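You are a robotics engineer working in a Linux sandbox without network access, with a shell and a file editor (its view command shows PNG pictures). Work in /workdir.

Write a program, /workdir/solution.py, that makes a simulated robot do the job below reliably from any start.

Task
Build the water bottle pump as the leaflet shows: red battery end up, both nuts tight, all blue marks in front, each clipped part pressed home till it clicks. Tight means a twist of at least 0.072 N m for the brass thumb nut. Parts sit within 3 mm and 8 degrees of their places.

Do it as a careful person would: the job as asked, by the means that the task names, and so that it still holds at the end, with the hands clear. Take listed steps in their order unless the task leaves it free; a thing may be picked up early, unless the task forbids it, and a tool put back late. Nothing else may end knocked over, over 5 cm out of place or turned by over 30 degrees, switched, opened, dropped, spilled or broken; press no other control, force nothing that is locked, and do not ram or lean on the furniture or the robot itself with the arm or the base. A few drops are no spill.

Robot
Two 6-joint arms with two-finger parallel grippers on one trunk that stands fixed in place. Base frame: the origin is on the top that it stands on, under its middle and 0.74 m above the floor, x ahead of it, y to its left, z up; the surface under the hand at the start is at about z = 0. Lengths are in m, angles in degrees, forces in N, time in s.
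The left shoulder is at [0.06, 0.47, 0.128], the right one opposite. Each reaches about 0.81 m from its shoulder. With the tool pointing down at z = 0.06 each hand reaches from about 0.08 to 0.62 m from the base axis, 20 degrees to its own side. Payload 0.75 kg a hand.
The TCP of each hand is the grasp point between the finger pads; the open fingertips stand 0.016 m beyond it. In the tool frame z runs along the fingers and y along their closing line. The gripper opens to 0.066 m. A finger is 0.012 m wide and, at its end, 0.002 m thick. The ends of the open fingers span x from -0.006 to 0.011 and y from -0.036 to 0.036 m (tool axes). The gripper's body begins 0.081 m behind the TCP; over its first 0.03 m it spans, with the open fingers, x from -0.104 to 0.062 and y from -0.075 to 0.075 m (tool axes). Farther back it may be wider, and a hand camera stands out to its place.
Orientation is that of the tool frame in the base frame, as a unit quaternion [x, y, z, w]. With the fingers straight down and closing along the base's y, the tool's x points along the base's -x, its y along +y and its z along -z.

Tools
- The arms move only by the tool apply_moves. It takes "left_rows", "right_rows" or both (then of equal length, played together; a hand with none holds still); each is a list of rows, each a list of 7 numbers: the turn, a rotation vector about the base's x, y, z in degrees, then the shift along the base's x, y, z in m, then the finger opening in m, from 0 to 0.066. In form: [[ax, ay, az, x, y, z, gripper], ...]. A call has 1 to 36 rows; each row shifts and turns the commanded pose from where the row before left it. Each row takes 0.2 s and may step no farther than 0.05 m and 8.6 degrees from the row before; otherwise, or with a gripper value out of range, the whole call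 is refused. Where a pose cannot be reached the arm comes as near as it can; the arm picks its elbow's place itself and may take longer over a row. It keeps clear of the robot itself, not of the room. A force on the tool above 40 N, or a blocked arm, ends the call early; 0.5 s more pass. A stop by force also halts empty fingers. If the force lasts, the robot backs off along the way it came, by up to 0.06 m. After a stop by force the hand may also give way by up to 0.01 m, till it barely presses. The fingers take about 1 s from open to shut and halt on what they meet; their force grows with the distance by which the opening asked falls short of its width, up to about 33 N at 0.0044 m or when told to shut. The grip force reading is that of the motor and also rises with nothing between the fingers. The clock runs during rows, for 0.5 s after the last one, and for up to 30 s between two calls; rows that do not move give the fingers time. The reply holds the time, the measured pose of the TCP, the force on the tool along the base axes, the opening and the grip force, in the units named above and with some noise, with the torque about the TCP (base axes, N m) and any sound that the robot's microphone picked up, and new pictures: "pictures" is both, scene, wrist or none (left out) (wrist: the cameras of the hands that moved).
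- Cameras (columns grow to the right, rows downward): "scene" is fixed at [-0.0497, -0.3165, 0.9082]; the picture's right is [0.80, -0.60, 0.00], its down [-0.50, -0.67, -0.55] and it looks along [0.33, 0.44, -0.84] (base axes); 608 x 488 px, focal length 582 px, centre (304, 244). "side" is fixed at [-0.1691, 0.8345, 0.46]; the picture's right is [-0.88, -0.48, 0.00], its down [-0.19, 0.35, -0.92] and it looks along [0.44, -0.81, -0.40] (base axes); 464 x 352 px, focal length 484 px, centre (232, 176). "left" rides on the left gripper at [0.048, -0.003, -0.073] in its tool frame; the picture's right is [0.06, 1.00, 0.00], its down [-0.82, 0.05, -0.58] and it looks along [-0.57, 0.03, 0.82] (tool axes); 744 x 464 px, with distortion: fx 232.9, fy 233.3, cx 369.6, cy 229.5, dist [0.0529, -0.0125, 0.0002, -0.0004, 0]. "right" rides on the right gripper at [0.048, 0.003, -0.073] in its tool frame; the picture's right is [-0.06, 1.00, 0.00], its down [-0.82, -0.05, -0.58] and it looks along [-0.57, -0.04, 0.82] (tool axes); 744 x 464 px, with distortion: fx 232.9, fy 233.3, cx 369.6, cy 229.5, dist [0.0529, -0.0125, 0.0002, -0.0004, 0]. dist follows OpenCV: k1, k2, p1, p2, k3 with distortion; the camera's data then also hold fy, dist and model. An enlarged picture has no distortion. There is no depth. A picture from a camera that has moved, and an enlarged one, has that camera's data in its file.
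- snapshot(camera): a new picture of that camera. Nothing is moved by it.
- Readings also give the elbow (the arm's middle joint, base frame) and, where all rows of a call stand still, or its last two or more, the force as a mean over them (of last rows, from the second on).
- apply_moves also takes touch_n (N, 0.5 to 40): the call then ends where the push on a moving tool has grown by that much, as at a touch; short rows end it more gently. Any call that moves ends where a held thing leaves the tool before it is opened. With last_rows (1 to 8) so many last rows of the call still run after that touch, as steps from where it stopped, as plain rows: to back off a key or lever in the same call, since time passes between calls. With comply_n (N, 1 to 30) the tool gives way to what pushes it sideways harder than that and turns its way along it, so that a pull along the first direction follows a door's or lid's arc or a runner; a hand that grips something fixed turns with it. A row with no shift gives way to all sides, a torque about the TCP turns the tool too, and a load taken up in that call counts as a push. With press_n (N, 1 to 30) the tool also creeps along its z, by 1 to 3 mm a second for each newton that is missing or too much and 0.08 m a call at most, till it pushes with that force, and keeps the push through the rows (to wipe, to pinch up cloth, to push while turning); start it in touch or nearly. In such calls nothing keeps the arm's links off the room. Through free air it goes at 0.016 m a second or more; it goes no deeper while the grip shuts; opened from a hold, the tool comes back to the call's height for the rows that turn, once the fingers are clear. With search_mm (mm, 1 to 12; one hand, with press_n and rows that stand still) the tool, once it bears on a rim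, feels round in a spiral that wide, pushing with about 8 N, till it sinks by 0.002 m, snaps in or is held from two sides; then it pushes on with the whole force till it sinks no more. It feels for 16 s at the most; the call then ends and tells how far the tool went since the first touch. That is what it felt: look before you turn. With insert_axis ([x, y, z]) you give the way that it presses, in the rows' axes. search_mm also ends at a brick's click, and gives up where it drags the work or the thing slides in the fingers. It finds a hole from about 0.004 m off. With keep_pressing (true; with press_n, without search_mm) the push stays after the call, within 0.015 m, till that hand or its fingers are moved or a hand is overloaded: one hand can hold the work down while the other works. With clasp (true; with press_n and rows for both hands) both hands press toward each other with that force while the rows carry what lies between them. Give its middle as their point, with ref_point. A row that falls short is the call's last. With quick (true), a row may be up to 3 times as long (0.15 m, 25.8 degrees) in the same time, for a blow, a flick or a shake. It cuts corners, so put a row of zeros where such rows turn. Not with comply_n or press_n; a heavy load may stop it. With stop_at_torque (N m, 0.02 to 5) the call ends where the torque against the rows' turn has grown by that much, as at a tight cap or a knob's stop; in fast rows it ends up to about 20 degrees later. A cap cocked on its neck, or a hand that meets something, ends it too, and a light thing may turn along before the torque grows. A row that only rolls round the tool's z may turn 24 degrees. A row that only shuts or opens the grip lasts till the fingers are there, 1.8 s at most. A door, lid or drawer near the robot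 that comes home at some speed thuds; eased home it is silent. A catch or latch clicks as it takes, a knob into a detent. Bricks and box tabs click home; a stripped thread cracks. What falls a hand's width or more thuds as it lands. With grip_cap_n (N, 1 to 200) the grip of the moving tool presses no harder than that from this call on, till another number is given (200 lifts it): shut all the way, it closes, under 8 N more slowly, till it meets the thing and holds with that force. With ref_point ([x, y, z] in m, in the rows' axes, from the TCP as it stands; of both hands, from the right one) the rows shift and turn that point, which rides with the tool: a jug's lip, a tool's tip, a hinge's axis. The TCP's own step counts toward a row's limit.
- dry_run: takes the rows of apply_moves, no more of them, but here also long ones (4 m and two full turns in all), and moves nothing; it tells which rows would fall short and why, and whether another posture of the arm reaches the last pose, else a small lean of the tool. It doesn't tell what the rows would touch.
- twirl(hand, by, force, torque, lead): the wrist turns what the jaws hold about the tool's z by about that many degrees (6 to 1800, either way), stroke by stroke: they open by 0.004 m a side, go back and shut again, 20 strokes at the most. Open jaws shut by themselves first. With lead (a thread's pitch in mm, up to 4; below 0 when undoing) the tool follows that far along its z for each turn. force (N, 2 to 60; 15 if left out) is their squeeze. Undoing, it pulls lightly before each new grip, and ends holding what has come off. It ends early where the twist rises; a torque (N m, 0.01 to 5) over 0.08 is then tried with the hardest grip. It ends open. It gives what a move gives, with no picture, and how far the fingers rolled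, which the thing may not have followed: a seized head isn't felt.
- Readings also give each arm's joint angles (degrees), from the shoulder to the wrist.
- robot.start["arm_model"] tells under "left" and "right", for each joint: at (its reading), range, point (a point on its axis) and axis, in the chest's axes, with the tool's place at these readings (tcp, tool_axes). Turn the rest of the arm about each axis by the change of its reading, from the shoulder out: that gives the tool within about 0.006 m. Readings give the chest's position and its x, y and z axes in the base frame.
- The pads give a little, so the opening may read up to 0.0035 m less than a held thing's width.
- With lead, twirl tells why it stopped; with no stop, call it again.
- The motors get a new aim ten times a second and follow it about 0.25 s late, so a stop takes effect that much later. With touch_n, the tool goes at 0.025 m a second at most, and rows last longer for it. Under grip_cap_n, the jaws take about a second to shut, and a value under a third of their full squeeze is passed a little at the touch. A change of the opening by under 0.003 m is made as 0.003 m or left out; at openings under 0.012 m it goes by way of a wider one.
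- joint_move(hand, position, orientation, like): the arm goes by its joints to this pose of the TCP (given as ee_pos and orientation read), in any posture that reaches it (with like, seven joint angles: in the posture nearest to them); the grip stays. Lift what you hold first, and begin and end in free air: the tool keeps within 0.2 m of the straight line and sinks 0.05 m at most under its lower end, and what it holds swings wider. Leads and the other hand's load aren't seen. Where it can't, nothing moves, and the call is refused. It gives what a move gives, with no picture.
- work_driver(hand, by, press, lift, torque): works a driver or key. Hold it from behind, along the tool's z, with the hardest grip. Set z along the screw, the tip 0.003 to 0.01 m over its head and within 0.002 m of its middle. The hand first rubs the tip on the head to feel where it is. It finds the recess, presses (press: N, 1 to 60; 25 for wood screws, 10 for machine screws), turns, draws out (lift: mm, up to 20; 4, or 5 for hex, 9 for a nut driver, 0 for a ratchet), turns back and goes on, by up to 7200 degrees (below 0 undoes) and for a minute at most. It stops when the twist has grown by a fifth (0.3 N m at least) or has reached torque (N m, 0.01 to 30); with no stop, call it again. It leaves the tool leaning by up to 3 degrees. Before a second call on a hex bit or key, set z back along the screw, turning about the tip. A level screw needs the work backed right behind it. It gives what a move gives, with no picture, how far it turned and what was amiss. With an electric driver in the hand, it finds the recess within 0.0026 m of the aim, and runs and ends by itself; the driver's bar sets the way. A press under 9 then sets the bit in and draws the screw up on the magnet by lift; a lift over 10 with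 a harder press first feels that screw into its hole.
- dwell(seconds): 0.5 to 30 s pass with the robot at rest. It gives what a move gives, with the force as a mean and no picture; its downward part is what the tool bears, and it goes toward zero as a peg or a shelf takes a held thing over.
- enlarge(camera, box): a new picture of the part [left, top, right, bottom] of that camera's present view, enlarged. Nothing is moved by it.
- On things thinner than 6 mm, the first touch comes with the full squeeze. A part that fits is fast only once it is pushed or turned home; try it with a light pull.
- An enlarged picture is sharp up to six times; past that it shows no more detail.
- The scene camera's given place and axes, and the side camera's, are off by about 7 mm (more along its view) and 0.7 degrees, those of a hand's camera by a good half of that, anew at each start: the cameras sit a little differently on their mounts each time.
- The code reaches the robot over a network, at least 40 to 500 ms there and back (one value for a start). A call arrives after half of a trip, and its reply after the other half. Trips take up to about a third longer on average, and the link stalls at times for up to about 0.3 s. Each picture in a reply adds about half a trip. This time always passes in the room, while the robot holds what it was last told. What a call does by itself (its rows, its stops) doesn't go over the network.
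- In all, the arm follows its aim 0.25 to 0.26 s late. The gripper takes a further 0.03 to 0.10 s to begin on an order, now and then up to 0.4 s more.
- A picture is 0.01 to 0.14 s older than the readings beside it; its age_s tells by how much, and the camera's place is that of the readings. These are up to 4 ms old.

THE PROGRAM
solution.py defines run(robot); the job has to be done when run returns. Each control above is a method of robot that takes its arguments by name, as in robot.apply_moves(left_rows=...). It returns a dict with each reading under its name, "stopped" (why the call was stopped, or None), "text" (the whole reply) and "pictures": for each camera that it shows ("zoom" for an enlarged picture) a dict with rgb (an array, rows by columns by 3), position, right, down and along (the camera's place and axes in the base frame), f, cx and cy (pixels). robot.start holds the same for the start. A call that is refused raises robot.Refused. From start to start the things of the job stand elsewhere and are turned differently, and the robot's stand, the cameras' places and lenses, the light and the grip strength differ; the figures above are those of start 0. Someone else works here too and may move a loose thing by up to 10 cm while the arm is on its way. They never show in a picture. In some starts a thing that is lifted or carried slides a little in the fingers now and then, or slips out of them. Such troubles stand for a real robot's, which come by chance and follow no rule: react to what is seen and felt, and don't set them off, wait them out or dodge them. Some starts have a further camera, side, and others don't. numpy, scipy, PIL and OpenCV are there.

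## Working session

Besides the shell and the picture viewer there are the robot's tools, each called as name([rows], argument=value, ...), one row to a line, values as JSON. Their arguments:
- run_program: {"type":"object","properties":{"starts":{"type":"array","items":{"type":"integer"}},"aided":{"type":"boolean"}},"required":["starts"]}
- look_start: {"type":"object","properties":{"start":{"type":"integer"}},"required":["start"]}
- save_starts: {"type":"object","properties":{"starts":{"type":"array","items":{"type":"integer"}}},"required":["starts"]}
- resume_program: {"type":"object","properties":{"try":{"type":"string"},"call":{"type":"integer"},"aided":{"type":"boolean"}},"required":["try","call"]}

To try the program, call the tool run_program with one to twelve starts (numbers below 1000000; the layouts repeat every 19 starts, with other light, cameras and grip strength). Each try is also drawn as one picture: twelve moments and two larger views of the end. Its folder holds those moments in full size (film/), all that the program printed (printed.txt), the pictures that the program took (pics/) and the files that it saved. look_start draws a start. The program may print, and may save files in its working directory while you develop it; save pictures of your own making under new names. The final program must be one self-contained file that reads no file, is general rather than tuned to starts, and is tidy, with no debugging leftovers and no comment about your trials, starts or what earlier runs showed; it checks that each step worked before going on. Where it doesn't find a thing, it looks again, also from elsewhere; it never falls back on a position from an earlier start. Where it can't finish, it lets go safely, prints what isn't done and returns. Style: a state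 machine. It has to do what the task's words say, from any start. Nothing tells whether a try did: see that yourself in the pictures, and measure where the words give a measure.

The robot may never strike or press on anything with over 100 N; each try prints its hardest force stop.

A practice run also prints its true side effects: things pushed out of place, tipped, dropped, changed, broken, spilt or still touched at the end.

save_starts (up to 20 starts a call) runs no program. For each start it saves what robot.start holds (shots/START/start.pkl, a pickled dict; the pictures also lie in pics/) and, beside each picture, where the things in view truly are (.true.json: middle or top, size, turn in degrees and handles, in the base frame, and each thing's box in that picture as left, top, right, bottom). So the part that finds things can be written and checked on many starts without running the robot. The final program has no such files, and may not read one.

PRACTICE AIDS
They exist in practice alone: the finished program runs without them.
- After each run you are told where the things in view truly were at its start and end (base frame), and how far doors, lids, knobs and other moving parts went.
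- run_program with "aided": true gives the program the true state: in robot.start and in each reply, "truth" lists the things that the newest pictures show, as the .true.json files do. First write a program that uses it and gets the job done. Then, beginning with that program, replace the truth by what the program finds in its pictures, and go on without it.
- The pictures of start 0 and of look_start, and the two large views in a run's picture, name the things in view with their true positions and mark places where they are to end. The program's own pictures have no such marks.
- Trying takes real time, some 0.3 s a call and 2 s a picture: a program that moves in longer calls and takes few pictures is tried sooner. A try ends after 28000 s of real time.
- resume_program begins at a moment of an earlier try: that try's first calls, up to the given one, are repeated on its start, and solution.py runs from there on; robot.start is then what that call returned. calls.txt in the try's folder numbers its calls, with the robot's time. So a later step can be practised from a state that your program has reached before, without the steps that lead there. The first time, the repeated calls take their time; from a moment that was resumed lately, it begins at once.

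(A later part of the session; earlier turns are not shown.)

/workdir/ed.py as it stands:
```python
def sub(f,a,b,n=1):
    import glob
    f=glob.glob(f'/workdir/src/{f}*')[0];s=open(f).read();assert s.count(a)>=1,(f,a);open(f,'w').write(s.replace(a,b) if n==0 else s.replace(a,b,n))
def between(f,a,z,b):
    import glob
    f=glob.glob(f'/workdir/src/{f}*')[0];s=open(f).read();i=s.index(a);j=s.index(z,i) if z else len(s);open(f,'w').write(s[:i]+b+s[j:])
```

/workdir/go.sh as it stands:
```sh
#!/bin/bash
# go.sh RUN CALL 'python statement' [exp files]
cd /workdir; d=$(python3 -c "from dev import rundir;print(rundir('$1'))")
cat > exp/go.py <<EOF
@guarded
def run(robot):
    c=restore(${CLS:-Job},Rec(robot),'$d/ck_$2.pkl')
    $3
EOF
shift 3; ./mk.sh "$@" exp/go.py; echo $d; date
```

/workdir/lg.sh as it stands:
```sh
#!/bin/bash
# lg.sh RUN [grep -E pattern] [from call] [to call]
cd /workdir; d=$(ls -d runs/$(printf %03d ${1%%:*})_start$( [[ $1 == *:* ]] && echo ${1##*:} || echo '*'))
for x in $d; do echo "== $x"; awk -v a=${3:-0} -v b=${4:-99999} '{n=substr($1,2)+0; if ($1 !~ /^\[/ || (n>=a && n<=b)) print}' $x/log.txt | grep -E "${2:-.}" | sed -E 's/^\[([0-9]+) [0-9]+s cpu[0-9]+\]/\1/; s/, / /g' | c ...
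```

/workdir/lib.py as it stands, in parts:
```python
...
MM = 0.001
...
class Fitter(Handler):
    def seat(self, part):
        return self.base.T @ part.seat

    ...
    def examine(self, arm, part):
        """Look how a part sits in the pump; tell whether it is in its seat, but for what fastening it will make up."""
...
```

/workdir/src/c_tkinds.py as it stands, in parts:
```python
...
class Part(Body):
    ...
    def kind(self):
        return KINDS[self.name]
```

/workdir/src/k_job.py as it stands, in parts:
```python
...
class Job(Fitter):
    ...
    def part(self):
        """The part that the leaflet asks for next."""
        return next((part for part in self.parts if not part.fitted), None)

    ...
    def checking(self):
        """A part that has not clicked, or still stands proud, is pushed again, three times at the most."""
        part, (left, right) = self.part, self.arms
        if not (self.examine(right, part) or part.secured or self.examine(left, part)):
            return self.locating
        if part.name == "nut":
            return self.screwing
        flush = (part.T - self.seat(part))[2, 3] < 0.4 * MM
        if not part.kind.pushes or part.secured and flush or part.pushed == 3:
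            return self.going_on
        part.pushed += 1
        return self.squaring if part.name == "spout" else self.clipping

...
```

```bash
cd /workdir; cat src/g_find.py
```

```text
# ---------------------------------------------------------------------------
# Finding loose parts
# ---------------------------------------------------------------------------

# The cues in the order of search, each with the size of its spots.
CUES = {"green": 0.04, "red": 0.015, "sky": 0.03, "brass": 0.014, "cream": 0.024, "dark": 0.056, None: 0.024}
WORK_AREA = Hulls(lofted((-9, -330, 185, -480, 375), (25, -330, 185, -480, 375)))
CLUTTER_POINTS = [Hulls(zone).points for zone in CLUTTER]
STANDS = [points[points[:, 2] < 0.12] for points in (Hulls(zone).points for zone in TRUNK)]


def floor_height(frame, point):
    """The height of the board or, beside it, of the table."""
    return frame[2, 3] - BOARD_TOP * (BOARD.distance(apply(inv(frame), [point]) * [1, 1, 0])[0] > 1 * MM)


def floor_scale(view, frame):
    """Pixels per metre on the board in the middle of a view."""
    return view.f * view.ray(complex(*view.clear.shape[::-1]) / 2)[2] / (frame[2, 3] - view.eye[2])


def silhouette(view, bodies, margin):
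    """A mask of the bodies, wider by so many pixels."""
    mask = np.zeros_like(view.clear)
    for body in bodies:
        for solid in body.shape.solids:
            corners = apply(solid.at, solid.rims[0]) if solid.rims.size else solid.box
            cv2.fillConvexPoly(mask, view.outline(apply(body.T, corners)), 1)
    return cv2.dilate(mask, np.ones((3 + 2 * int(margin),) * 2))


def unexplained(view, cue, frame, known):
    """How much each pixel of the work area shows of a paint or, without one, of edges, apart from the known bodies."""
    free, scale = np.zeros_like(view.clear), floor_scale(view, frame)
    cv2.fillConvexPoly(free, view.outline(apply(frame, WORK_AREA.points)), 1)
    for points in [apply(frame, zone) for zone in CLUTTER_POINTS] + STANDS:
        cv2.fillConvexPoly(free, view.outline(points), 0)
    free *= cv2.erode(view.clear, np.ones((7, 7))) * (1 - silhouette(view, known[1:], 1.5 * MM * scale))
    if cue:
        return free * likeness(log_colour(cv2.blur(view.rgb, (3, 3))) - view.grey, cue).astype(np.float32)
    rims = apply(frame @ BOARD.solids[0].at, BOARD.solids[0].rims[0]).reshape(2, -1, 3)
    cv2.polylines(free, [view.outline(rim) for rim in rims], True, 0, 4 + int(1.5 * MM * scale))
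    return cv2.dilate(free * (norm(view.levels[0]) > 0.6), np.ones((1 + int(1.2 * MM * scale),) * 2))


def clues(marks, size):
    """Strengths and pixels of the spots, about so many pixels wide, where the marks are densest."""
    density, found = cv2.GaussianBlur(marks[::2, ::2], (0, 0), 0.19 * size), []
    while len(found) < 5 and density.max() > 0.2:
        row, column = np.unravel_index(density.argmax(), density.shape)
        found.append((density.max(), 2 * complex(column, row)))
        cv2.circle(density, (int(column), int(row)), int(0.6 * size), 0, -1)
    return found


def explained_share(view, marks, pixel, body):
    """How much of the patch of marks at a pixel a body accounts for."""
    scale = view.scale(body.middle)
    labels = cv2.connectedComponents(np.uint8(cv2.GaussianBlur(marks, (0, 0), 4 * MM * scale) > 0.17))[1]
    patch = marks * (labels == labels[int(pixel.imag), int(pixel.real)])
    return (patch * silhouette(view, [body], 2 * MM * scale)).sum() / (patch.sum() + 1)


def placings(kind, frame, view, ray):
    """Scores and poses of ways in which the kind could lie with its telling paint on the ray."""
    shape = kind.shape
    anchors = [shape.points[shape.paints == kind.cue].mean(0)] if kind.cue else [
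        part.mean(0) for part in np.array_split(shape.points, int(1 + shape.radius / 0.02))]
    reach = 4 * MM + (0.45 if kind.cue in (None, "dark") else 0.25) * shape.radius
    for tilt in kind.tilts:
        yaws = 1 if kind.round and tilt % 180 == 0 else int(np.clip(shape.radius / 0.0012, 12, 36))
        for yaw in np.arange(yaws) * 360 / yaws:
            edges = None
            for anchor in anchors:
                T = turn(EZ, yaw) @ turn(EY, tilt) @ shift(*-anchor)
                height, place = -apply(T, shape.hull)[:, 2].min(), frame[:3, 3]
                for _ in range(2):
                    place = view.eye + ray * (floor_height(frame, place) + height - view.eye[2]) / ray[2]
                T = shift(*place) @ T
                if edges is None:
                    edges, origin = visible_edges(view, [Body(shape, T)], most=80, border=300), T[:3, 3]
                if edges.shape[1] > 8:
                    for score, move in best_shifts(view, edges[0] + T[:3, 3] - origin, edges[1], reach):
                        yield score * edges.shape[1] ** 0.2, shift(*(move - ray * move[2] / ray[2])) @ T


def fit_part(views, shape, T, spread, reach, others, **options):
    """Fit a part about its middle; the score tells how well both its edges and its paints match."""
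    middle = shift(*shape.middle)
    fit = fit_bodies(views, [Body(shape, T)], T @ middle, spread, reach, others, **options)
    fit.T = fit.T @ inv(middle)
    fit.score *= paint_match(views, Body(shape, fit.T), others) ** 0.7
    return fit


def ranged(views, shape, T, ray):
    """T moved along a ray to where the views agree with it best."""
    steps, scores = np.arange(-0.022, 0.012, 0.001), 0
    for view in views:
        points, tangents = visible_edges(view, [Body(shape, T)], most=110, border=300)
        if len(points):
            edges = view.blurred(0.5 * MM * view.scale(T[:3, 3]))
            scores += response(edges, *view.trace(points + steps[:, None, None] * ray, tangents)).mean(1)
    return shift(*steps[np.argmax(scores - 2 * np.abs(steps))] * ray) @ T


def merit(fit):
    """A fit's worth beside fits of other shapes or poses: the more edges it explains, the better."""
    return fit.score * (fit.count / fit.views) ** 0.25


def recognise(views, kind, frame, known, ray):
    """The best fit of the kind to what the first view shows along the ray; the other views have to agree."""
    shape, view = kind.shape, views[0]
    starts = sorted(placings(kind, frame, view, ray), key=lambda start: -start[0])[:16]
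    starts.sort(key=lambda start: -start[0] * (0.2 + paint_match([view], Body(shape, start[1]))))
    best = Fit(None, 0.0, 0, None)
    for _, T in starts[:6]:
        middle = apply(T, shape.middle)
        seconds = [other for other in views[1:] if other.shows(ball(middle, 0.4 * shape.radius)).all()][:2]
        near = [body for body in known[1:]
                if any(in_line(body, other.eye, middle, shape.radius) for other in (view, *seconds))]
        fit = fit_part([view], shape, T, spread_of(7, [6, 6, 4]), 0.15 * shape.radius, near, tries=2, guesses=12)
        if seconds and fit.score > 0.6 * best.score + 0.1:
            T = ranged(seconds, shape, fit.T, unit(middle - view.eye))
            fit = fit_part([view, *seconds], shape, T, spread_of(10, 6), 0, near)
        best = max(best, fit, key=merit)
    return best


def settled(views, shape, fit, others):
    """The fit again, but level, if the part as good as lies or stands level."""
    up = fit.T[2, :3]
    level = unit(up * (np.abs(up) > 0.12))
    if shape is SPOUT or angle(up, level) < 1e-3:
        return fit
    T = shift(*apply(fit.T, shape.middle)) @ pose(fit.T[:3, :3] @ swing(level, up)) @ shift(*-shape.middle)
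    again = fit_part(views, shape, T, spread_of([0.02, 0.02, 2], 1), 0, others)
    return again if again.score > 0.93 * fit.score else fit


def in_line(body, eye, target, radius):
    """Whether a body may hide some of a ball round the target."""
    ray = unit(target - eye)
    along = np.clip((body.middle - eye) @ ray, 0, norm(target - eye))
    return norm(body.middle - eye - along * ray) < body.shape.radius + radius


TILES = [(x, y, 0) for y, way in ((0.26, 1), (0, -1), (-0.26, 1)) for x in (-0.19, -0.04, 0.11)[::way]]
SLANTS = [EZ, *(rot(EZ * way * DEG) @ unit(np.array([-0.5, 0, 1])) for way in (0, 120, 240))]


class Scout(Cell):
    """A cell that can find its parts."""

    def nearest_arm(self, target):
        return min(self.arms, key=lambda arm: norm(target - arm.chain.shoulder))

    def look(self, arm, target, radius, distance, cost, leans=STEEP):
        """A view of a ball round the target; `cost` rates the camera's attitudes and its directions from the target."""
        self.park(self.other(arm))
        obstacles = self.obstacles(arm=arm)
        for farther in (0, 0.04, 0.1):
            poses, q = self.viewpoints(arm, target, distance + farther, leans)
            costs = cost(poses[:, :3, :3], unit((poses @ arm.calibration.mount)[:, :3, 3] - target))
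            q = q[np.argsort(costs + 0.15 * np.abs(q - arm.q).max(1))[:150]]
            if self.travel(arm, (goal for goal in q if obstacles.arm_gap(arm, goal) > 0.012), must=farther == 0.1):
                return arm.view(ball(target, radius))

    def overlook(self, target, slant=EZ):
        """A wide view of the table round the target."""
        return self.look(self.nearest_arm(target), target, 0.105, 0.38,
                         lambda R, ways: 2 * norm(ways - slant) - 0.7 * np.abs(R[:, 1, 1]))

    def is_doubted(self, place):
        return any(norm(place - old) < 0.02 for old in self.doubted)

    def identify(self, views, choosy=True):
        """Give the missing parts the poses that best explain spots in the views; if `choosy`, not at doubted places."""
        keep(views, "identify", [(p.name, p.T) for p in self.parts], self.frame)
        for cue, size in CUES.items():
            tried = []
            while len(tried) < 12 and (missing := {part.name: part for part in self.missing() if part.kind.cue == cue}):
                known = self.bodies()
                marks = {view: unexplained(view, cue, self.frame, known) for view in views}
                spots = [(strength * view.centrality(pixel), view, pixel) for view in views
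                         for strength, pixel in clues(marks[view], size * floor_scale(view, self.frame))
                         if not any(view is old and abs(pixel - old_pixel) < 25 for old, old_pixel in tried)]
                if not spots:
                    break
                _, view, pixel = max(spots, key=lambda spot: spot[0])
                tried.append((view, pixel))
                ordered, rated = sorted(views, key=lambda other: other is not view), []
                for part in missing.values():
                    fit = recognise(ordered, part.kind, self.frame, known, view.ray(pixel))
                    body = Body(part.shape, fit.T)
                    if fit.score > 0.2 and not (choosy and fit.score < 0.55 and self.is_doubted(body.middle)):
                        share = explained_share(view, marks[view], pixel, body)
                        trace("identify", part.name, fit.score, fit.views, share, fit.T[:3, 3] / MM)
                        fit.score *= 0.6 + 0.4 * share if cue or share > 0.1 else 0
                        rated.append((merit(fit) * (1 + share), fit, part))
                if rated:
                    _, fit, part = max(rated, key=lambda rating: rating[0])
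                    if fit.score > 0.32:
                        trace("identified", part.name)
                        part.T, part.mark_seen = fit.T, False

    def missing(self):
        return [part for part in self.parts if part.T is None]

    def survey(self):
        self.identify([self.overlook(apply(self.frame, tile)) for tile in TILES])
        self.fence(CLUTTER)

    def search(self, part, focus):
        """Look for a missing part, from the focus outward and then again from other sides."""
        tiles = sorted(apply(self.frame, TILES), key=lambda tile: norm(tile - focus))
        for slant in SLANTS:
            for target in [focus * [1, 1, 0], *tiles]:
                self.identify([self.overlook(target, slant)], choosy=slant is SLANTS[0])
                if part.T is not None:
                    return
        raise Trouble(f"the {part.name} is nowhere to be seen")

    def screens(self, arm, without):
        """What may hide things from an arm's camera."""
        return [self.other(arm).hand, *(body for body in self.bodies()[1:] if body not in without)]

    def close_ups(self, arm, body, target, radius, steep=True):
        """Two views, from well apart, of a ball round the target, with as little as may be hiding the body."""
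        leans, slope = (STEEP, 0.83) if steep else (SHALLOW, 0.45)
        screens = [other for other in self.screens(arm, [body])
                   if norm(other.middle - body.middle) < other.shape.radius + 0.1]
        points = apply(body.T, body.shape.hull[::len(body.shape.hull) // 9])
        views = []

        def cost(R, ways):
            eyes, spots = np.repeat(target + 0.25 * ways, len(points), axis=0), np.tile(points, (len(ways), 1))
            hidden = np.zeros(len(spots), bool)
            for screen in screens:
                hidden |= screen.hides(spots, eyes)
            return (3 * hidden.reshape(len(ways), -1).mean(1) + 1.5 * np.abs(ways[:, 2] - slope)
                    + sum(2.2 * np.maximum(0.83 - norm(np.cross(ways, unit(view.eye - target))), 0) for view in views))

        for _ in range(2):
            views.append(self.look(arm, target, radius, 0.11 + 1.6 * radius, cost, leans))
        return views

    def inspect(self, part):
        """Measure a loose part's pose closely, anew if it is off the pictures' middle; seek it if it is gone."""
        others = self.bodies([part])
        for _ in range(3):
            middle, arm = part.middle, self.nearest_arm(part.middle)
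            views = self.close_ups(arm, part, middle, part.shape.radius + 0.012)
            fits = [fit_part(views, part.shape, part.T, spread_of(10, 4), 6 * MM, others[1:], guesses=12),
                    *(recognise(views[::way], part.kind, self.frame, others, unit(middle - views[::way][0].eye))
                      for way in (1, -1))]
            fit = settled(views, part.shape, max(fits, key=lambda fit: merit(fit) * fit.views ** 0.25), others[1:])
            trace("inspect", part.name, fit.score, np.array([f.score for f in fits]), (apply(fit.T, part.shape.middle) - middle) / MM, fit.T[2, :3])
            keep(views, "inspect", part.name, fit.T)
            if fit.score < (0.28 if self.is_doubted(middle) else 0.4):
                part.T, self.doubted = None, [*self.doubted, middle]
                self.search(part, middle)
                raise Trouble(f"the {part.name} was not where it was expected")
            part.T = fit.T
            if fit.views == 2 and norm(part.middle - middle) < 0.015:
                break
        if part.name == "shell":
            self.find_mark(arm, part, views)

    def find_mark(self, arm, part, views):
        """The shell looks the same four ways round but for its blue mark, which may be out of sight."""
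        sides, part.mark_seen = [side for side in (part.T, part.T @ turn(EZ, 180)) if side[2, 0] < 0.5], False
        for aside, side in itertools.product((0, 40, -40), sides):
            outward = -side[:3, 0]
            face = part.middle + SHELL.high[0] * outward
            view = max(views, key=lambda view: unit(view.eye - face) @ outward)
            if aside or unit(view.eye - face) @ outward < 0.3:
                slant = unit(rot(EZ * aside * DEG) @ outward + EZ)
                view = self.look(arm, face, 0.07, 0.25, lambda R, ways: 2 * norm(ways - slant))
            for T in (side, side @ SHELL_TURNS[1]):
                blue = likeness(view.colours(apply(T, SHELL_MARK)), "blue").mean()
                trace("mark", blue, unit(view.eye - face) @ outward)
                keep([view], "mark", part.name, T)
                if blue > 0.3:
                    part.T, part.mark_seen = T, True
                    return
            if len(sides) == 1:
                return
```

```bash
cd /workdir; python3 - <<'E'
from ed import *
sub('k_','''        if not (self.examine(right, part) or part.secured or self.examine(left, part)):
            return self.locating
''','''        seen = self.examine(right, part) or self.examine(left, part)
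        if not (seen or part.secured):
            return self.locating
''')
sub('k_','''        flush = (part.T - self.seat(part))[2, 3] < 0.4 * MM
        if not part.kind.pushes or part.secured and flush or part.pushed == 3:
''','''        proud = seen and (part.T - self.seat(part))[2, 3] > 0.4 * MM
        if not part.kind.pushes or part.secured and not proud or part.pushed == 3:
''')
E
sed -n 83,96p src/k_job.py; ./go.sh 45:98 764 "Job.going_on=lambda s:None; c.work(c.checking)"
```

```text
    def checking(self):
        """A part that has not clicked, or still stands proud, is pushed again, three times at the most."""
        part, (left, right) = self.part, self.arms
        seen = self.examine(right, part) or self.examine(left, part)
        if not (seen or part.secured):
            return self.locating
        if part.name == "nut":
            return self.screwing
        proud = seen and (part.T - self.seat(part))[2, 3] > 0.4 * MM
        if not part.kind.pushes or part.secured and not proud or part.pushed == 3:
            return self.going_on
        part.pushed += 1
        return self.squaring if part.name == "spout" else self.clipping

/workdir/runs/045_start98
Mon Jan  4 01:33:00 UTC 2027
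```

resume_program(try="045_start98", call=764)

```text
start 98: the program ran to its end; ended at 1459 s after 22 calls; force stops 0; side effects: none; picture: runs/046_start98/film.png
truly, at the start (base frame, m): red valve middle [0.394, 0.338, 0.017], turned -26.0 degrees; blue battery middle [0.328, 0.196, 0.042], turned 158.0 degrees; white spacer middle [0.31, 0.25, 0.043], turned -90.0 degrees; white spacer middle [0.31, 0.31, 0.043], turned -90.0 degrees; green circuit board middle [0.395, 0.25, 0.027], turned -90.0 degrees; blue lamp ring middle [0.146, -0.161, 0.004], turned 96.0 degrees; pump head middle [0.355, 0.365, 0.02], turned 75.0 degrees; pump motor middle [0.262, 0.137, 0.021], turned -40.0 degrees; brass thumb nut middle [0.24, -0.015, 0.014], turned -90.0 degrees; brass thumb nut middle [0.24, -0.07, 0.014], turned -90.0 degrees; black pump shell middle [0.415, -0.016, 0.038], turned 169.0 degrees; grey pump lid middle [0.304, -0.076, 0.022], turned 100.0 degrees; silver key middle [0.215, -0.138, 0.017], turned 42.0 degrees; steel spout middle [0.401, -0.114, 0.016], turned 142.0 degrees; tea towel middle [0.291, 0.532, 0.02], its own corners [[0.404, 0.457, 0.029], [0.404, 0.606, 0.005], [0.19, 0.606, 0.005], [0.182, 0.461, 0.024]], 25% lying open; white towel tub middle [0.293, 0.53, 0.025], turned -90.0 degrees
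truly, at the end (base frame, m): red valve middle [0.346, 0.095, 0.057], turned -103.0 degrees; blue battery middle [0.344, 0.069, 0.082], turned 107.0 degrees; white spacer middle [0.346, 0.118, 0.082], turned -135.0 degrees; white spacer middle [0.344, 0.05, 0.082], turned -156.0 degrees; green circuit board middle [0.344, 0.084, 0.121], turned -91.0 degrees; blue lamp ring middle [0.146, -0.161, 0.004], turned 96.0 degrees; pump head middle [0.345, 0.095, 0.066], turned -150.0 degrees; pump motor middle [0.345, 0.095, 0.092], turned 95.0 degrees; brass thumb nut middle [0.346, 0.118, 0.123], turned 8.0 degrees; brass thumb nut middle [0.344, 0.05, 0.123], turned 44.0 degrees; black pump shell middle [0.345, 0.084, 0.09], turned -94.0 degrees; grey pump lid middle [0.345, 0.084, 0.146], turned -93.0 degrees; silver key middle [0.215, -0.138, 0.017], turned 42.0 degrees; steel spout middle [0.401, -0.115, 0.015], turned 143.0 degrees; pump base middle [0.345, 0.084, 0.067], turned -91.0 degrees; pump parts board middle [0.325, 0.085, 0.026], turned -90.0 degrees
Not finished (None). Not fitted: lid, spout, ring, key
```

```bash
cd /workdir; cut -c1-220 runs/046_start98/log.txt | tail -50; echo; W=200 ./lg.sh 45:98 . 735 790 | head -90
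```

```text
[764 1416s cpu1] STATE checking lid 
[769 1428s cpu2] pump 0.747 229 [0.06, 0.0, -0.17, -0.08, -0.45, 0.22] [0.0, 0.0, -2.86, -0.17, -0.18, -0.05]
[769 1428s cpu2] RESULT lid 0.632 [0.01, 0.09, 0.39, -0.2, -0.36, 1.23]
[769 1428s cpu2] STATE clipping lid 
[773 1443s cpu2]   approach 20.0 [0.36, 0.2, -0.57] [-0.39, -0.29, 0.16] [2.1, -2.0, 0.7]
[774 1444s cpu2]   approach 14.0 [0.71, 0.13, 1.4] [-0.56, -0.45, 0.17] [1.7, -2.0, 1.8]
[775 1445s cpu2]   approach 9.5 [0.71, -0.38, 1.0] [-0.56, -0.45, 0.19] [1.4, -2.8, 2.1]
[776 1446s cpu2]   approach 5.0 [0.25, 0.57, -0.55] [-0.31, -0.21, 0.2] [2.2, -2.8, 1.4]
[777 1448s cpu2]   sink 4.0 [0.02, -0.49, 1.1] [2.0, -3.6, 3.5] 
[778 1448s cpu2]   sink 4.0 [0.2, -0.66, 1.15] [2.1, -3.8, 9.2] 
[779 1450s cpu2]   sink 6.5 [0.32, -0.97, 1.28] [1.1, -1.3, 12.4] 
[780 1451s cpu2]   press 8 [-0.44, -0.32, 0.95] [-1.6, 3.4, 6.8] 
[781 1452s cpu2]   press 14 [-0.29, -0.18, 0.78] [-2.0, 1.4, 13.5] 
[782 1454s cpu2]   press 20 [-0.19, -0.48, 0.78] [2.4, -1.7, 20.0] 
[783 1455s cpu2]   press 25 [-0.29, -0.28, 0.68] [1.0, 0.4, 22.2] 
[784 1456s cpu2]   press 30 [-0.29, -0.48, 0.68] [0.3, -0.6, 26.7] 
[785 1457s cpu2]   press 34 [-0.09, -0.58, 0.38] [3.1, -1.9, 32.3] 
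[786 1459s cpu2] STATE <lambda> lid 

== runs/045_start98
737   approach 24.0 [0.8 -0.75 1.3] [0.39 0.25 0.08] [-2.3 6.2 -0.7]
738 last look lid 0.619 423 [-0.0 0.07 0.04 -0.32 0.17 -0.37]
739   approach 15.0 [-0.06 -0.02 -0.39] [-0.24 -0.03 0.18] [1.4 -0.8 1.6]
740   approach 9.0 [0.46 -0.18 0.26] [0.47 0.25 -0.03] [-3.4 7.2 0.1]
741   approach 4.0 [0.67 0.67 -0.66] [0.08 -0.01 0.2] [1.5 -1.7 0.9]
742   approach 0.0 [0.43 0.88 -0.17] [0.39 0.17 0.09] [-3.2 7.7 0.3]
743 gripped 55.8 57.0 32.7
745 hold lid [1.0 0.95 0.83] 0.604 357 [-0.22 -0.36 0.03 -1.45 0.11 0.24] 55.8
745 STATE carrying lid 
745 plan lid 0.281 held l(36,8 t14@88 x@-92 p14 c0 o3.0)
747   approach 17.9 [-0.67 -1.04 -0.79] [0.05 -0.03 -0.08] [3.0 -6.0 1.1]
752 gauge lid [1.0 0.94 0.85] 0.572 603 [-0.03 1.66 0.24 0.6 -0.19 2.98] 55.8
752 pump 0.761 231 [0.05 0.03 -1.81 -0.08 0.6 -0.05] [0.0 0.0 -1.05 -0.08 -0.78 0.01]
753   approach 14.9 [1.46 1.48 0.82] [-0.39 -0.07 1.0] [-3.9 6.4 -2.2]
754   approach 11.9 [1.09 -0.15 -0.59] [-0.47 -0.11 0.68] [2.8 -3.6 1.8]
755   approach 8.9 [0.66 0.09 0.73] [-0.39 -0.01 0.53] [3.1 -5.0 1.5]
756   sink 4.0 [0.23 0.41 4.57] [2.9 -6.7 2.1] 
757   sink 4.57 [0.03 0.01 1.37] [4.9 -8.1 5.0] 
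758   sink 4.0 [0.05 0.61 1.2] [4.2 -6.4 7.3] 
759   sink 6.5 [0.31 -0.02 0.82] [3.5 -4.9 11.8] 
759 sunk lid 0 0.825
759 STATE releasing lid 
760   press 6 [-0.08 -0.42 0.09] [2.3 -1.5 10.8] 
761   press 11 [-0.65 -0.29 0.12] [-2.0 4.8 8.6] 
762   press 16 [-0.64 -0.94 -0.19] [3.7 -2.5 18.7] 
763    > apply_moves {} None ["left joints allow a turn about the tool's z of: [320.0 -30.0]" 'heard: snap']
764 STATE checking lid 
769 pump 0.809 229 [0.05 -0.03 -0.33 0.11 -0.15 -0.01] [0.0 0.0 -2.86 -0.17 -0.18 -0.05]
769 RESULT lid 0.635 [0.04 0.1 0.57 -0.29 -0.11 1.16]
769 STATE going_on lid 
769 STATE locating spout 
773 inspect spout 0.593 [0.44 0.54 0.59] [-1.59 0.08 2.25] [0.99 -0.08 -0.08]
773 STATE taking spout 
773 plan spout 1.786 r(39,-10 t6@-172 x@-127 p90 c0.0 o7.0) r(24,1 t51@103 x@-90 p90 c0.0 o7.0) l(24,4 t40@-90 x@-172 p0 c0.0 o7.0) l(37,11 t0@0 x@-94 p0 c0.0 o3.0)
775   approach 24.0 [-0.68 -0.18 -1.65] [-0.18 0.13 -0.07] [4.8 5.0 -0.4]
776 last look spout 0.55 201 [-0.1 -0.2 -0.15 0.21 0.12 -0.71]
777   approach 15.0 [0.36 -0.16 1.26] [0.44 -0.17 0.09] [3.5 3.6 -0.3]
778   approach 9.0 [1.49 0.6 1.29] [0.91 -0.57 -0.04] [0.0 0.3 1.0]
779   approach 4.0 [0.25 0.22 0.56] [0.98 -0.66 0.14] [0.5 0.9 2.0]
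780   approach 0.0 [0.27 -0.09 0.03] [0.98 -0.66 0.0] [0.1 0.4 2.2]
781 gripped 13.5 14.7 32.8
783 hold spout [1.0 0.93 0.85] 0.593 110 [0.13 -0.95 0.29 0.45 -0.14 0.96] 13.5
783 STATE carrying spout 
783 plan spout 1.575 held r(24,1 t50@103 x@-89 p90 c0 o7.0) l(24,4 t40@-90 x@-172 p0 c0.0 o7.0) l(37,11 t0@0 x@-94 p0 c0.0 o3.0)
789 gauge spout [1.0 0.96 0.88] 0.535 432 [1.97 -0.53 -0.24 0.1 -0.12 -0.28] 13.5
```

```bash
cd /workdir; W=170 ./lg.sh 45:98 'snap|RESULT|pump ' | head -60; ls runs/046_start98 runs/046_start98/pics runs/046_start98/film; cat t35.py
```

```text
== runs/045_start98
1    > snapshot {'camera': 'scene'} None ['taken']
100 pump 0.748 1200 [0.05 -0.04 0.01 -0.18 0.37 -0.16] [0.0 0.0 0.0 0.0 0.0 0.0]
117 pump 0.778 1395 [-0.07 -0.07 0.12 0.29 -0.47 -0.07] [0.0 0.0 0.01 -0.18 0.37 -0.16]
117 RESULT valve 0.81 [-0.22 -0.42 0.01 0.4 -0.36 -0.38]
141 pump 0.72 1237 [-0.02 0.0 -0.1 -0.01 -0.09 0.07] [0.0 0.0 0.13 0.11 -0.1 -0.07]
156 pump 0.799 1311 [-0.01 -0.03 0.61 -0.21 -0.22 -0.23] [0.0 0.0 0.03 0.09 -0.19 0.07]
156 RESULT battery 0.798 [0.08 0.14 -0.06 -0.23 -0.58 0.5]
181 pump 0.731 1030 [-0.02 -0.02 -0.14 -0.07 0.01 0.01] [0.0 0.0 0.64 -0.12 -0.41 -0.23]
210 pump 0.798 1043 [-0.04 0.01 -0.16 0.42 0.05 -0.2] [0.0 0.0 0.5 -0.19 -0.4 0.01]
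210 RESULT head 0.753 [-0.3 -0.49 0.01 0.02 -0.17 0.81]
222    > apply_moves {} None ["left joints allow a turn about the tool's z of: [320.0 -30.0]" 'heard: snap']
222   press 25 [-0.33 0.12 -0.2] [0.4 -1.1 20.5] snap
244   sink 4.0 [0.34 -0.07 -1.04] [0.0 -0.3 5.0] snap
245   sink 4.0 [0.56 -0.09 -1.45] [-1.4 2.8 9.3] snap
246   sink 6.5 [0.59 -0.32 -1.46] [-1.7 2.7 17.5] snap
271 pump 0.739 949 [-0.02 0.03 0.11 -0.14 0.38 -0.27] [0.0 0.0 0.34 0.23 -0.35 -0.2]
295    > apply_moves {} None ["left joints allow a turn about the tool's z of: [80.0 -260.0]" 'heard: snap']
295   press 16 [-0.66 1.78 -2.08] [1.5 0.1 17.9] snap
302 pump 0.75 1037 [-0.02 -0.06 0.46 0.12 -0.67 0.08] [0.0 0.0 0.45 0.1 0.03 -0.27]
302 RESULT motor 0.637 [0.03 0.1 1.38 -0.04 0.06 -0.27]
324 pump 0.654 768 [-0.02 0.01 -0.07 -0.13 0.04 -0.31] [0.0 0.0 0.91 0.22 -0.64 0.08]
355 pump 0.715 873 [-0.04 0.01 0.11 0.09 -0.23 -0.18] [0.0 0.0 0.84 0.1 -0.6 -0.31]
355 RESULT spacer 0.628 [-0.03 0.06 -0.0 0.14 -0.02 -0.3]
377 pump 0.708 901 [-0.08 -0.01 -0.06 0.16 0.18 0.25] [0.0 0.0 0.95 0.19 -0.83 -0.18]
404 pump 0.668 663 [-0.08 -0.02 -0.17 -0.15 -0.33 -0.0] [0.0 0.0 0.89 0.35 -0.65 0.25]
404 RESULT spacer 0.756 [0.04 0.08 -1.74 0.63 -0.17 0.01]
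426 pump 0.672 685 [-0.02 0.0 -0.03 -0.21 0.47 -0.15] [0.0 0.0 0.72 0.2 -0.99 -0.0]
439 pump 0.698 647 [-0.07 -0.01 -0.03 0.21 -0.05 0.05] [0.0 0.0 0.69 -0.01 -0.52 -0.15]
439 RESULT circuit 0.595 [-0.05 -0.02 0.38 -0.03 0.47 -0.18]
461 pump 0.654 546 [-0.02 0.04 -0.05 -0.01 -0.21 -0.28] [0.0 0.0 0.65 0.21 -0.57 0.05]
473 pump 0.681 578 [0.02 0.01 0.06 -0.45 0.17 -0.2] [0.0 0.0 0.6 0.19 -0.78 -0.28]
473 RESULT nut 0.531 [-0.15 -0.11 0.01 -0.41 0.63 3.98]
548 pump 0.692 671 [-0.04 -0.02 -2.26 0.16 0.19 -0.02] [0.0 0.0 0.66 -0.26 -0.6 -0.2]
563 pump 0.698 667 [-0.07 -0.05 1.18 -0.27 -0.19 -0.31] [0.0 0.0 -1.6 -0.1 -0.41 -0.02]
563 RESULT nut 0.668 [0.33 -0.53 0.0 -0.07 -0.09 4.29]
681 pump 0.62 513 [-0.03 0.02 -1.15 0.31 0.03 0.03] [0.0 0.0 -0.43 -0.37 -0.6 -0.31]
716 pump 0.824 81 [-0.0 -0.01 0.53 -0.03 -0.21 0.01] [0.0 0.0 -1.58 -0.05 -0.57 0.03]
716 RESULT shell 0.737 [-0.06 0.08 -2.01 -0.62 0.33 0.76]
728    > apply_moves {} None ["left joints allow a turn about the tool's z of: [280.0 -60.0]" 'heard: snap']
728   press 20 [0.4 0.97 -0.03] [-0.7 -1.7 17.2] snap
752 pump 0.761 231 [0.05 0.03 -1.81 -0.08 0.6 -0.05] [0.0 0.0 -1.05 -0.08 -0.78 0.01]
763    > apply_moves {} None ["left joints allow a turn about the tool's z of: [320.0 -30.0]" 'heard: snap']
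769 pump 0.809 229 [0.05 -0.03 -0.33 0.11 -0.15 -0.01] [0.0 0.0 -2.86 -0.17 -0.18 -0.05]
769 RESULT lid 0.635 [0.04 0.1 0.57 -0.29 -0.11 1.16]
808 pump 0.663 417 [-0.14 -0.22 0.67 -0.26 0.18 0.6] [0.0 0.0 -3.19 -0.06 -0.33 -0.01]
823    > apply_moves {} None ["left joints allow a turn about the tool's z of: [310.0 -30.0]" 'heard: snap']
823   press 25 [-0.38 0.18 -2.04] [0.2 3.3 20.1] snap
830 pump 0.702 426 [-0.07 -0.04 -0.53 -0.01 -0.57 0.3] [0.0 0.0 -2.53 -0.33 -0.15 0.6]
830 RESULT spout 0.697 [0.12 -0.3 -1.29 -0.39 -0.06 0.35]
852 pump 0.627 399 [-0.17 -0.11 0.24 0.15 0.26 0.29] [0.0 0.0 -3.06 -0.33 -0.72 0.3]
873 pump 0.619 389 [-0.13 0.01 0.25 0.31 -0.1 0.19] [0.0 0.0 -2.82 -0.19 -0.47 0.29]
873 RESULT ring 0.712 [-0.51 -0.7 -0.0 0.56 -0.63 0.77]
895 pump 0.606 355 [-0.18 -0.13 0.22 -0.29 0.15 0.6] [0.0 0.0 -2.57 0.13 -0.56 0.19]
903    > apply_moves {} None ["left joints allow a turn about the tool's z of: [150.0 -200.0]" 'heard: snap']
903   press 6 [-0.57 0.39 -0.61] [1.2 -1.9 8.9] snap
910 pump 0.712 358 [-0.16 -0.07 -0.38 0.14 -0.12 0.22] [0.0 0.0 -2.35 -0.16 -0.42 0.6]
910 RESULT key 0.65 [0.03 1.18 -0.0 -0.19 -0.11 0.92]
runs/046_start98:
calls.txt
ck_764.pkl
ck_769.pkl
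ck_786.pkl
film
film.png
log.txt
pics
printed.txt
rec.pkl
solution.py
views.pkl

runs/046_start98/film:
00_0s.png
01_46s.png
02_106s.png
03_166s.png
04_239s.png
05_332s.png
06_516s.png
07_705s.png
08_871s.png
09_1026s.png
10_1273s.png
11_1459s.png

runs/046_start98/pics:
827_zoom.json
827_zoom.png
829_zoom.json
829_zoom.png
import glob,re,collections,numpy as np
d=collections.defaultdict(list)
for f in sorted(glob.glob('runs/0[34]*_start*/log.txt')):
    if int(f[5:8]) not in (33,37,40,44,45,46,47,48): continue
    snap=None;lastpress=0;force=0
    for l in open(f):
        m=re.match(r'\[(\d+) ',l)
        if not m: continue
        n=int(m[1])
        if 'STATE locating' in l: snap=None;lastpress=0;force=0
        if 'heard: snap' in l: snap=n
        if m:=re.search(r'  press (\d+)',l): lastpress=n;force=int(m[1])
        m=re.search(r'RESULT (head|motor|shell|lid|spout|key) ([\d.]+) (\[.*\])',l)
        if m:
            kind='none' if not snap else 'late' if lastpress and snap>lastpress else 'snap'
            d[m[1],kind].append((eval(m[3])[5],f[5:].split('/')[0].replace('_start',':'),force))
for k in sorted(d):
    v=sorted(d[k]);z=np.array([x[0] for x in v])
    print(k,len(v),np.percentile(z,[0,10,50,90,100]).round(2), v if k[1]=='late' else v[-4:] if k[1]=='snap' else '')
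```

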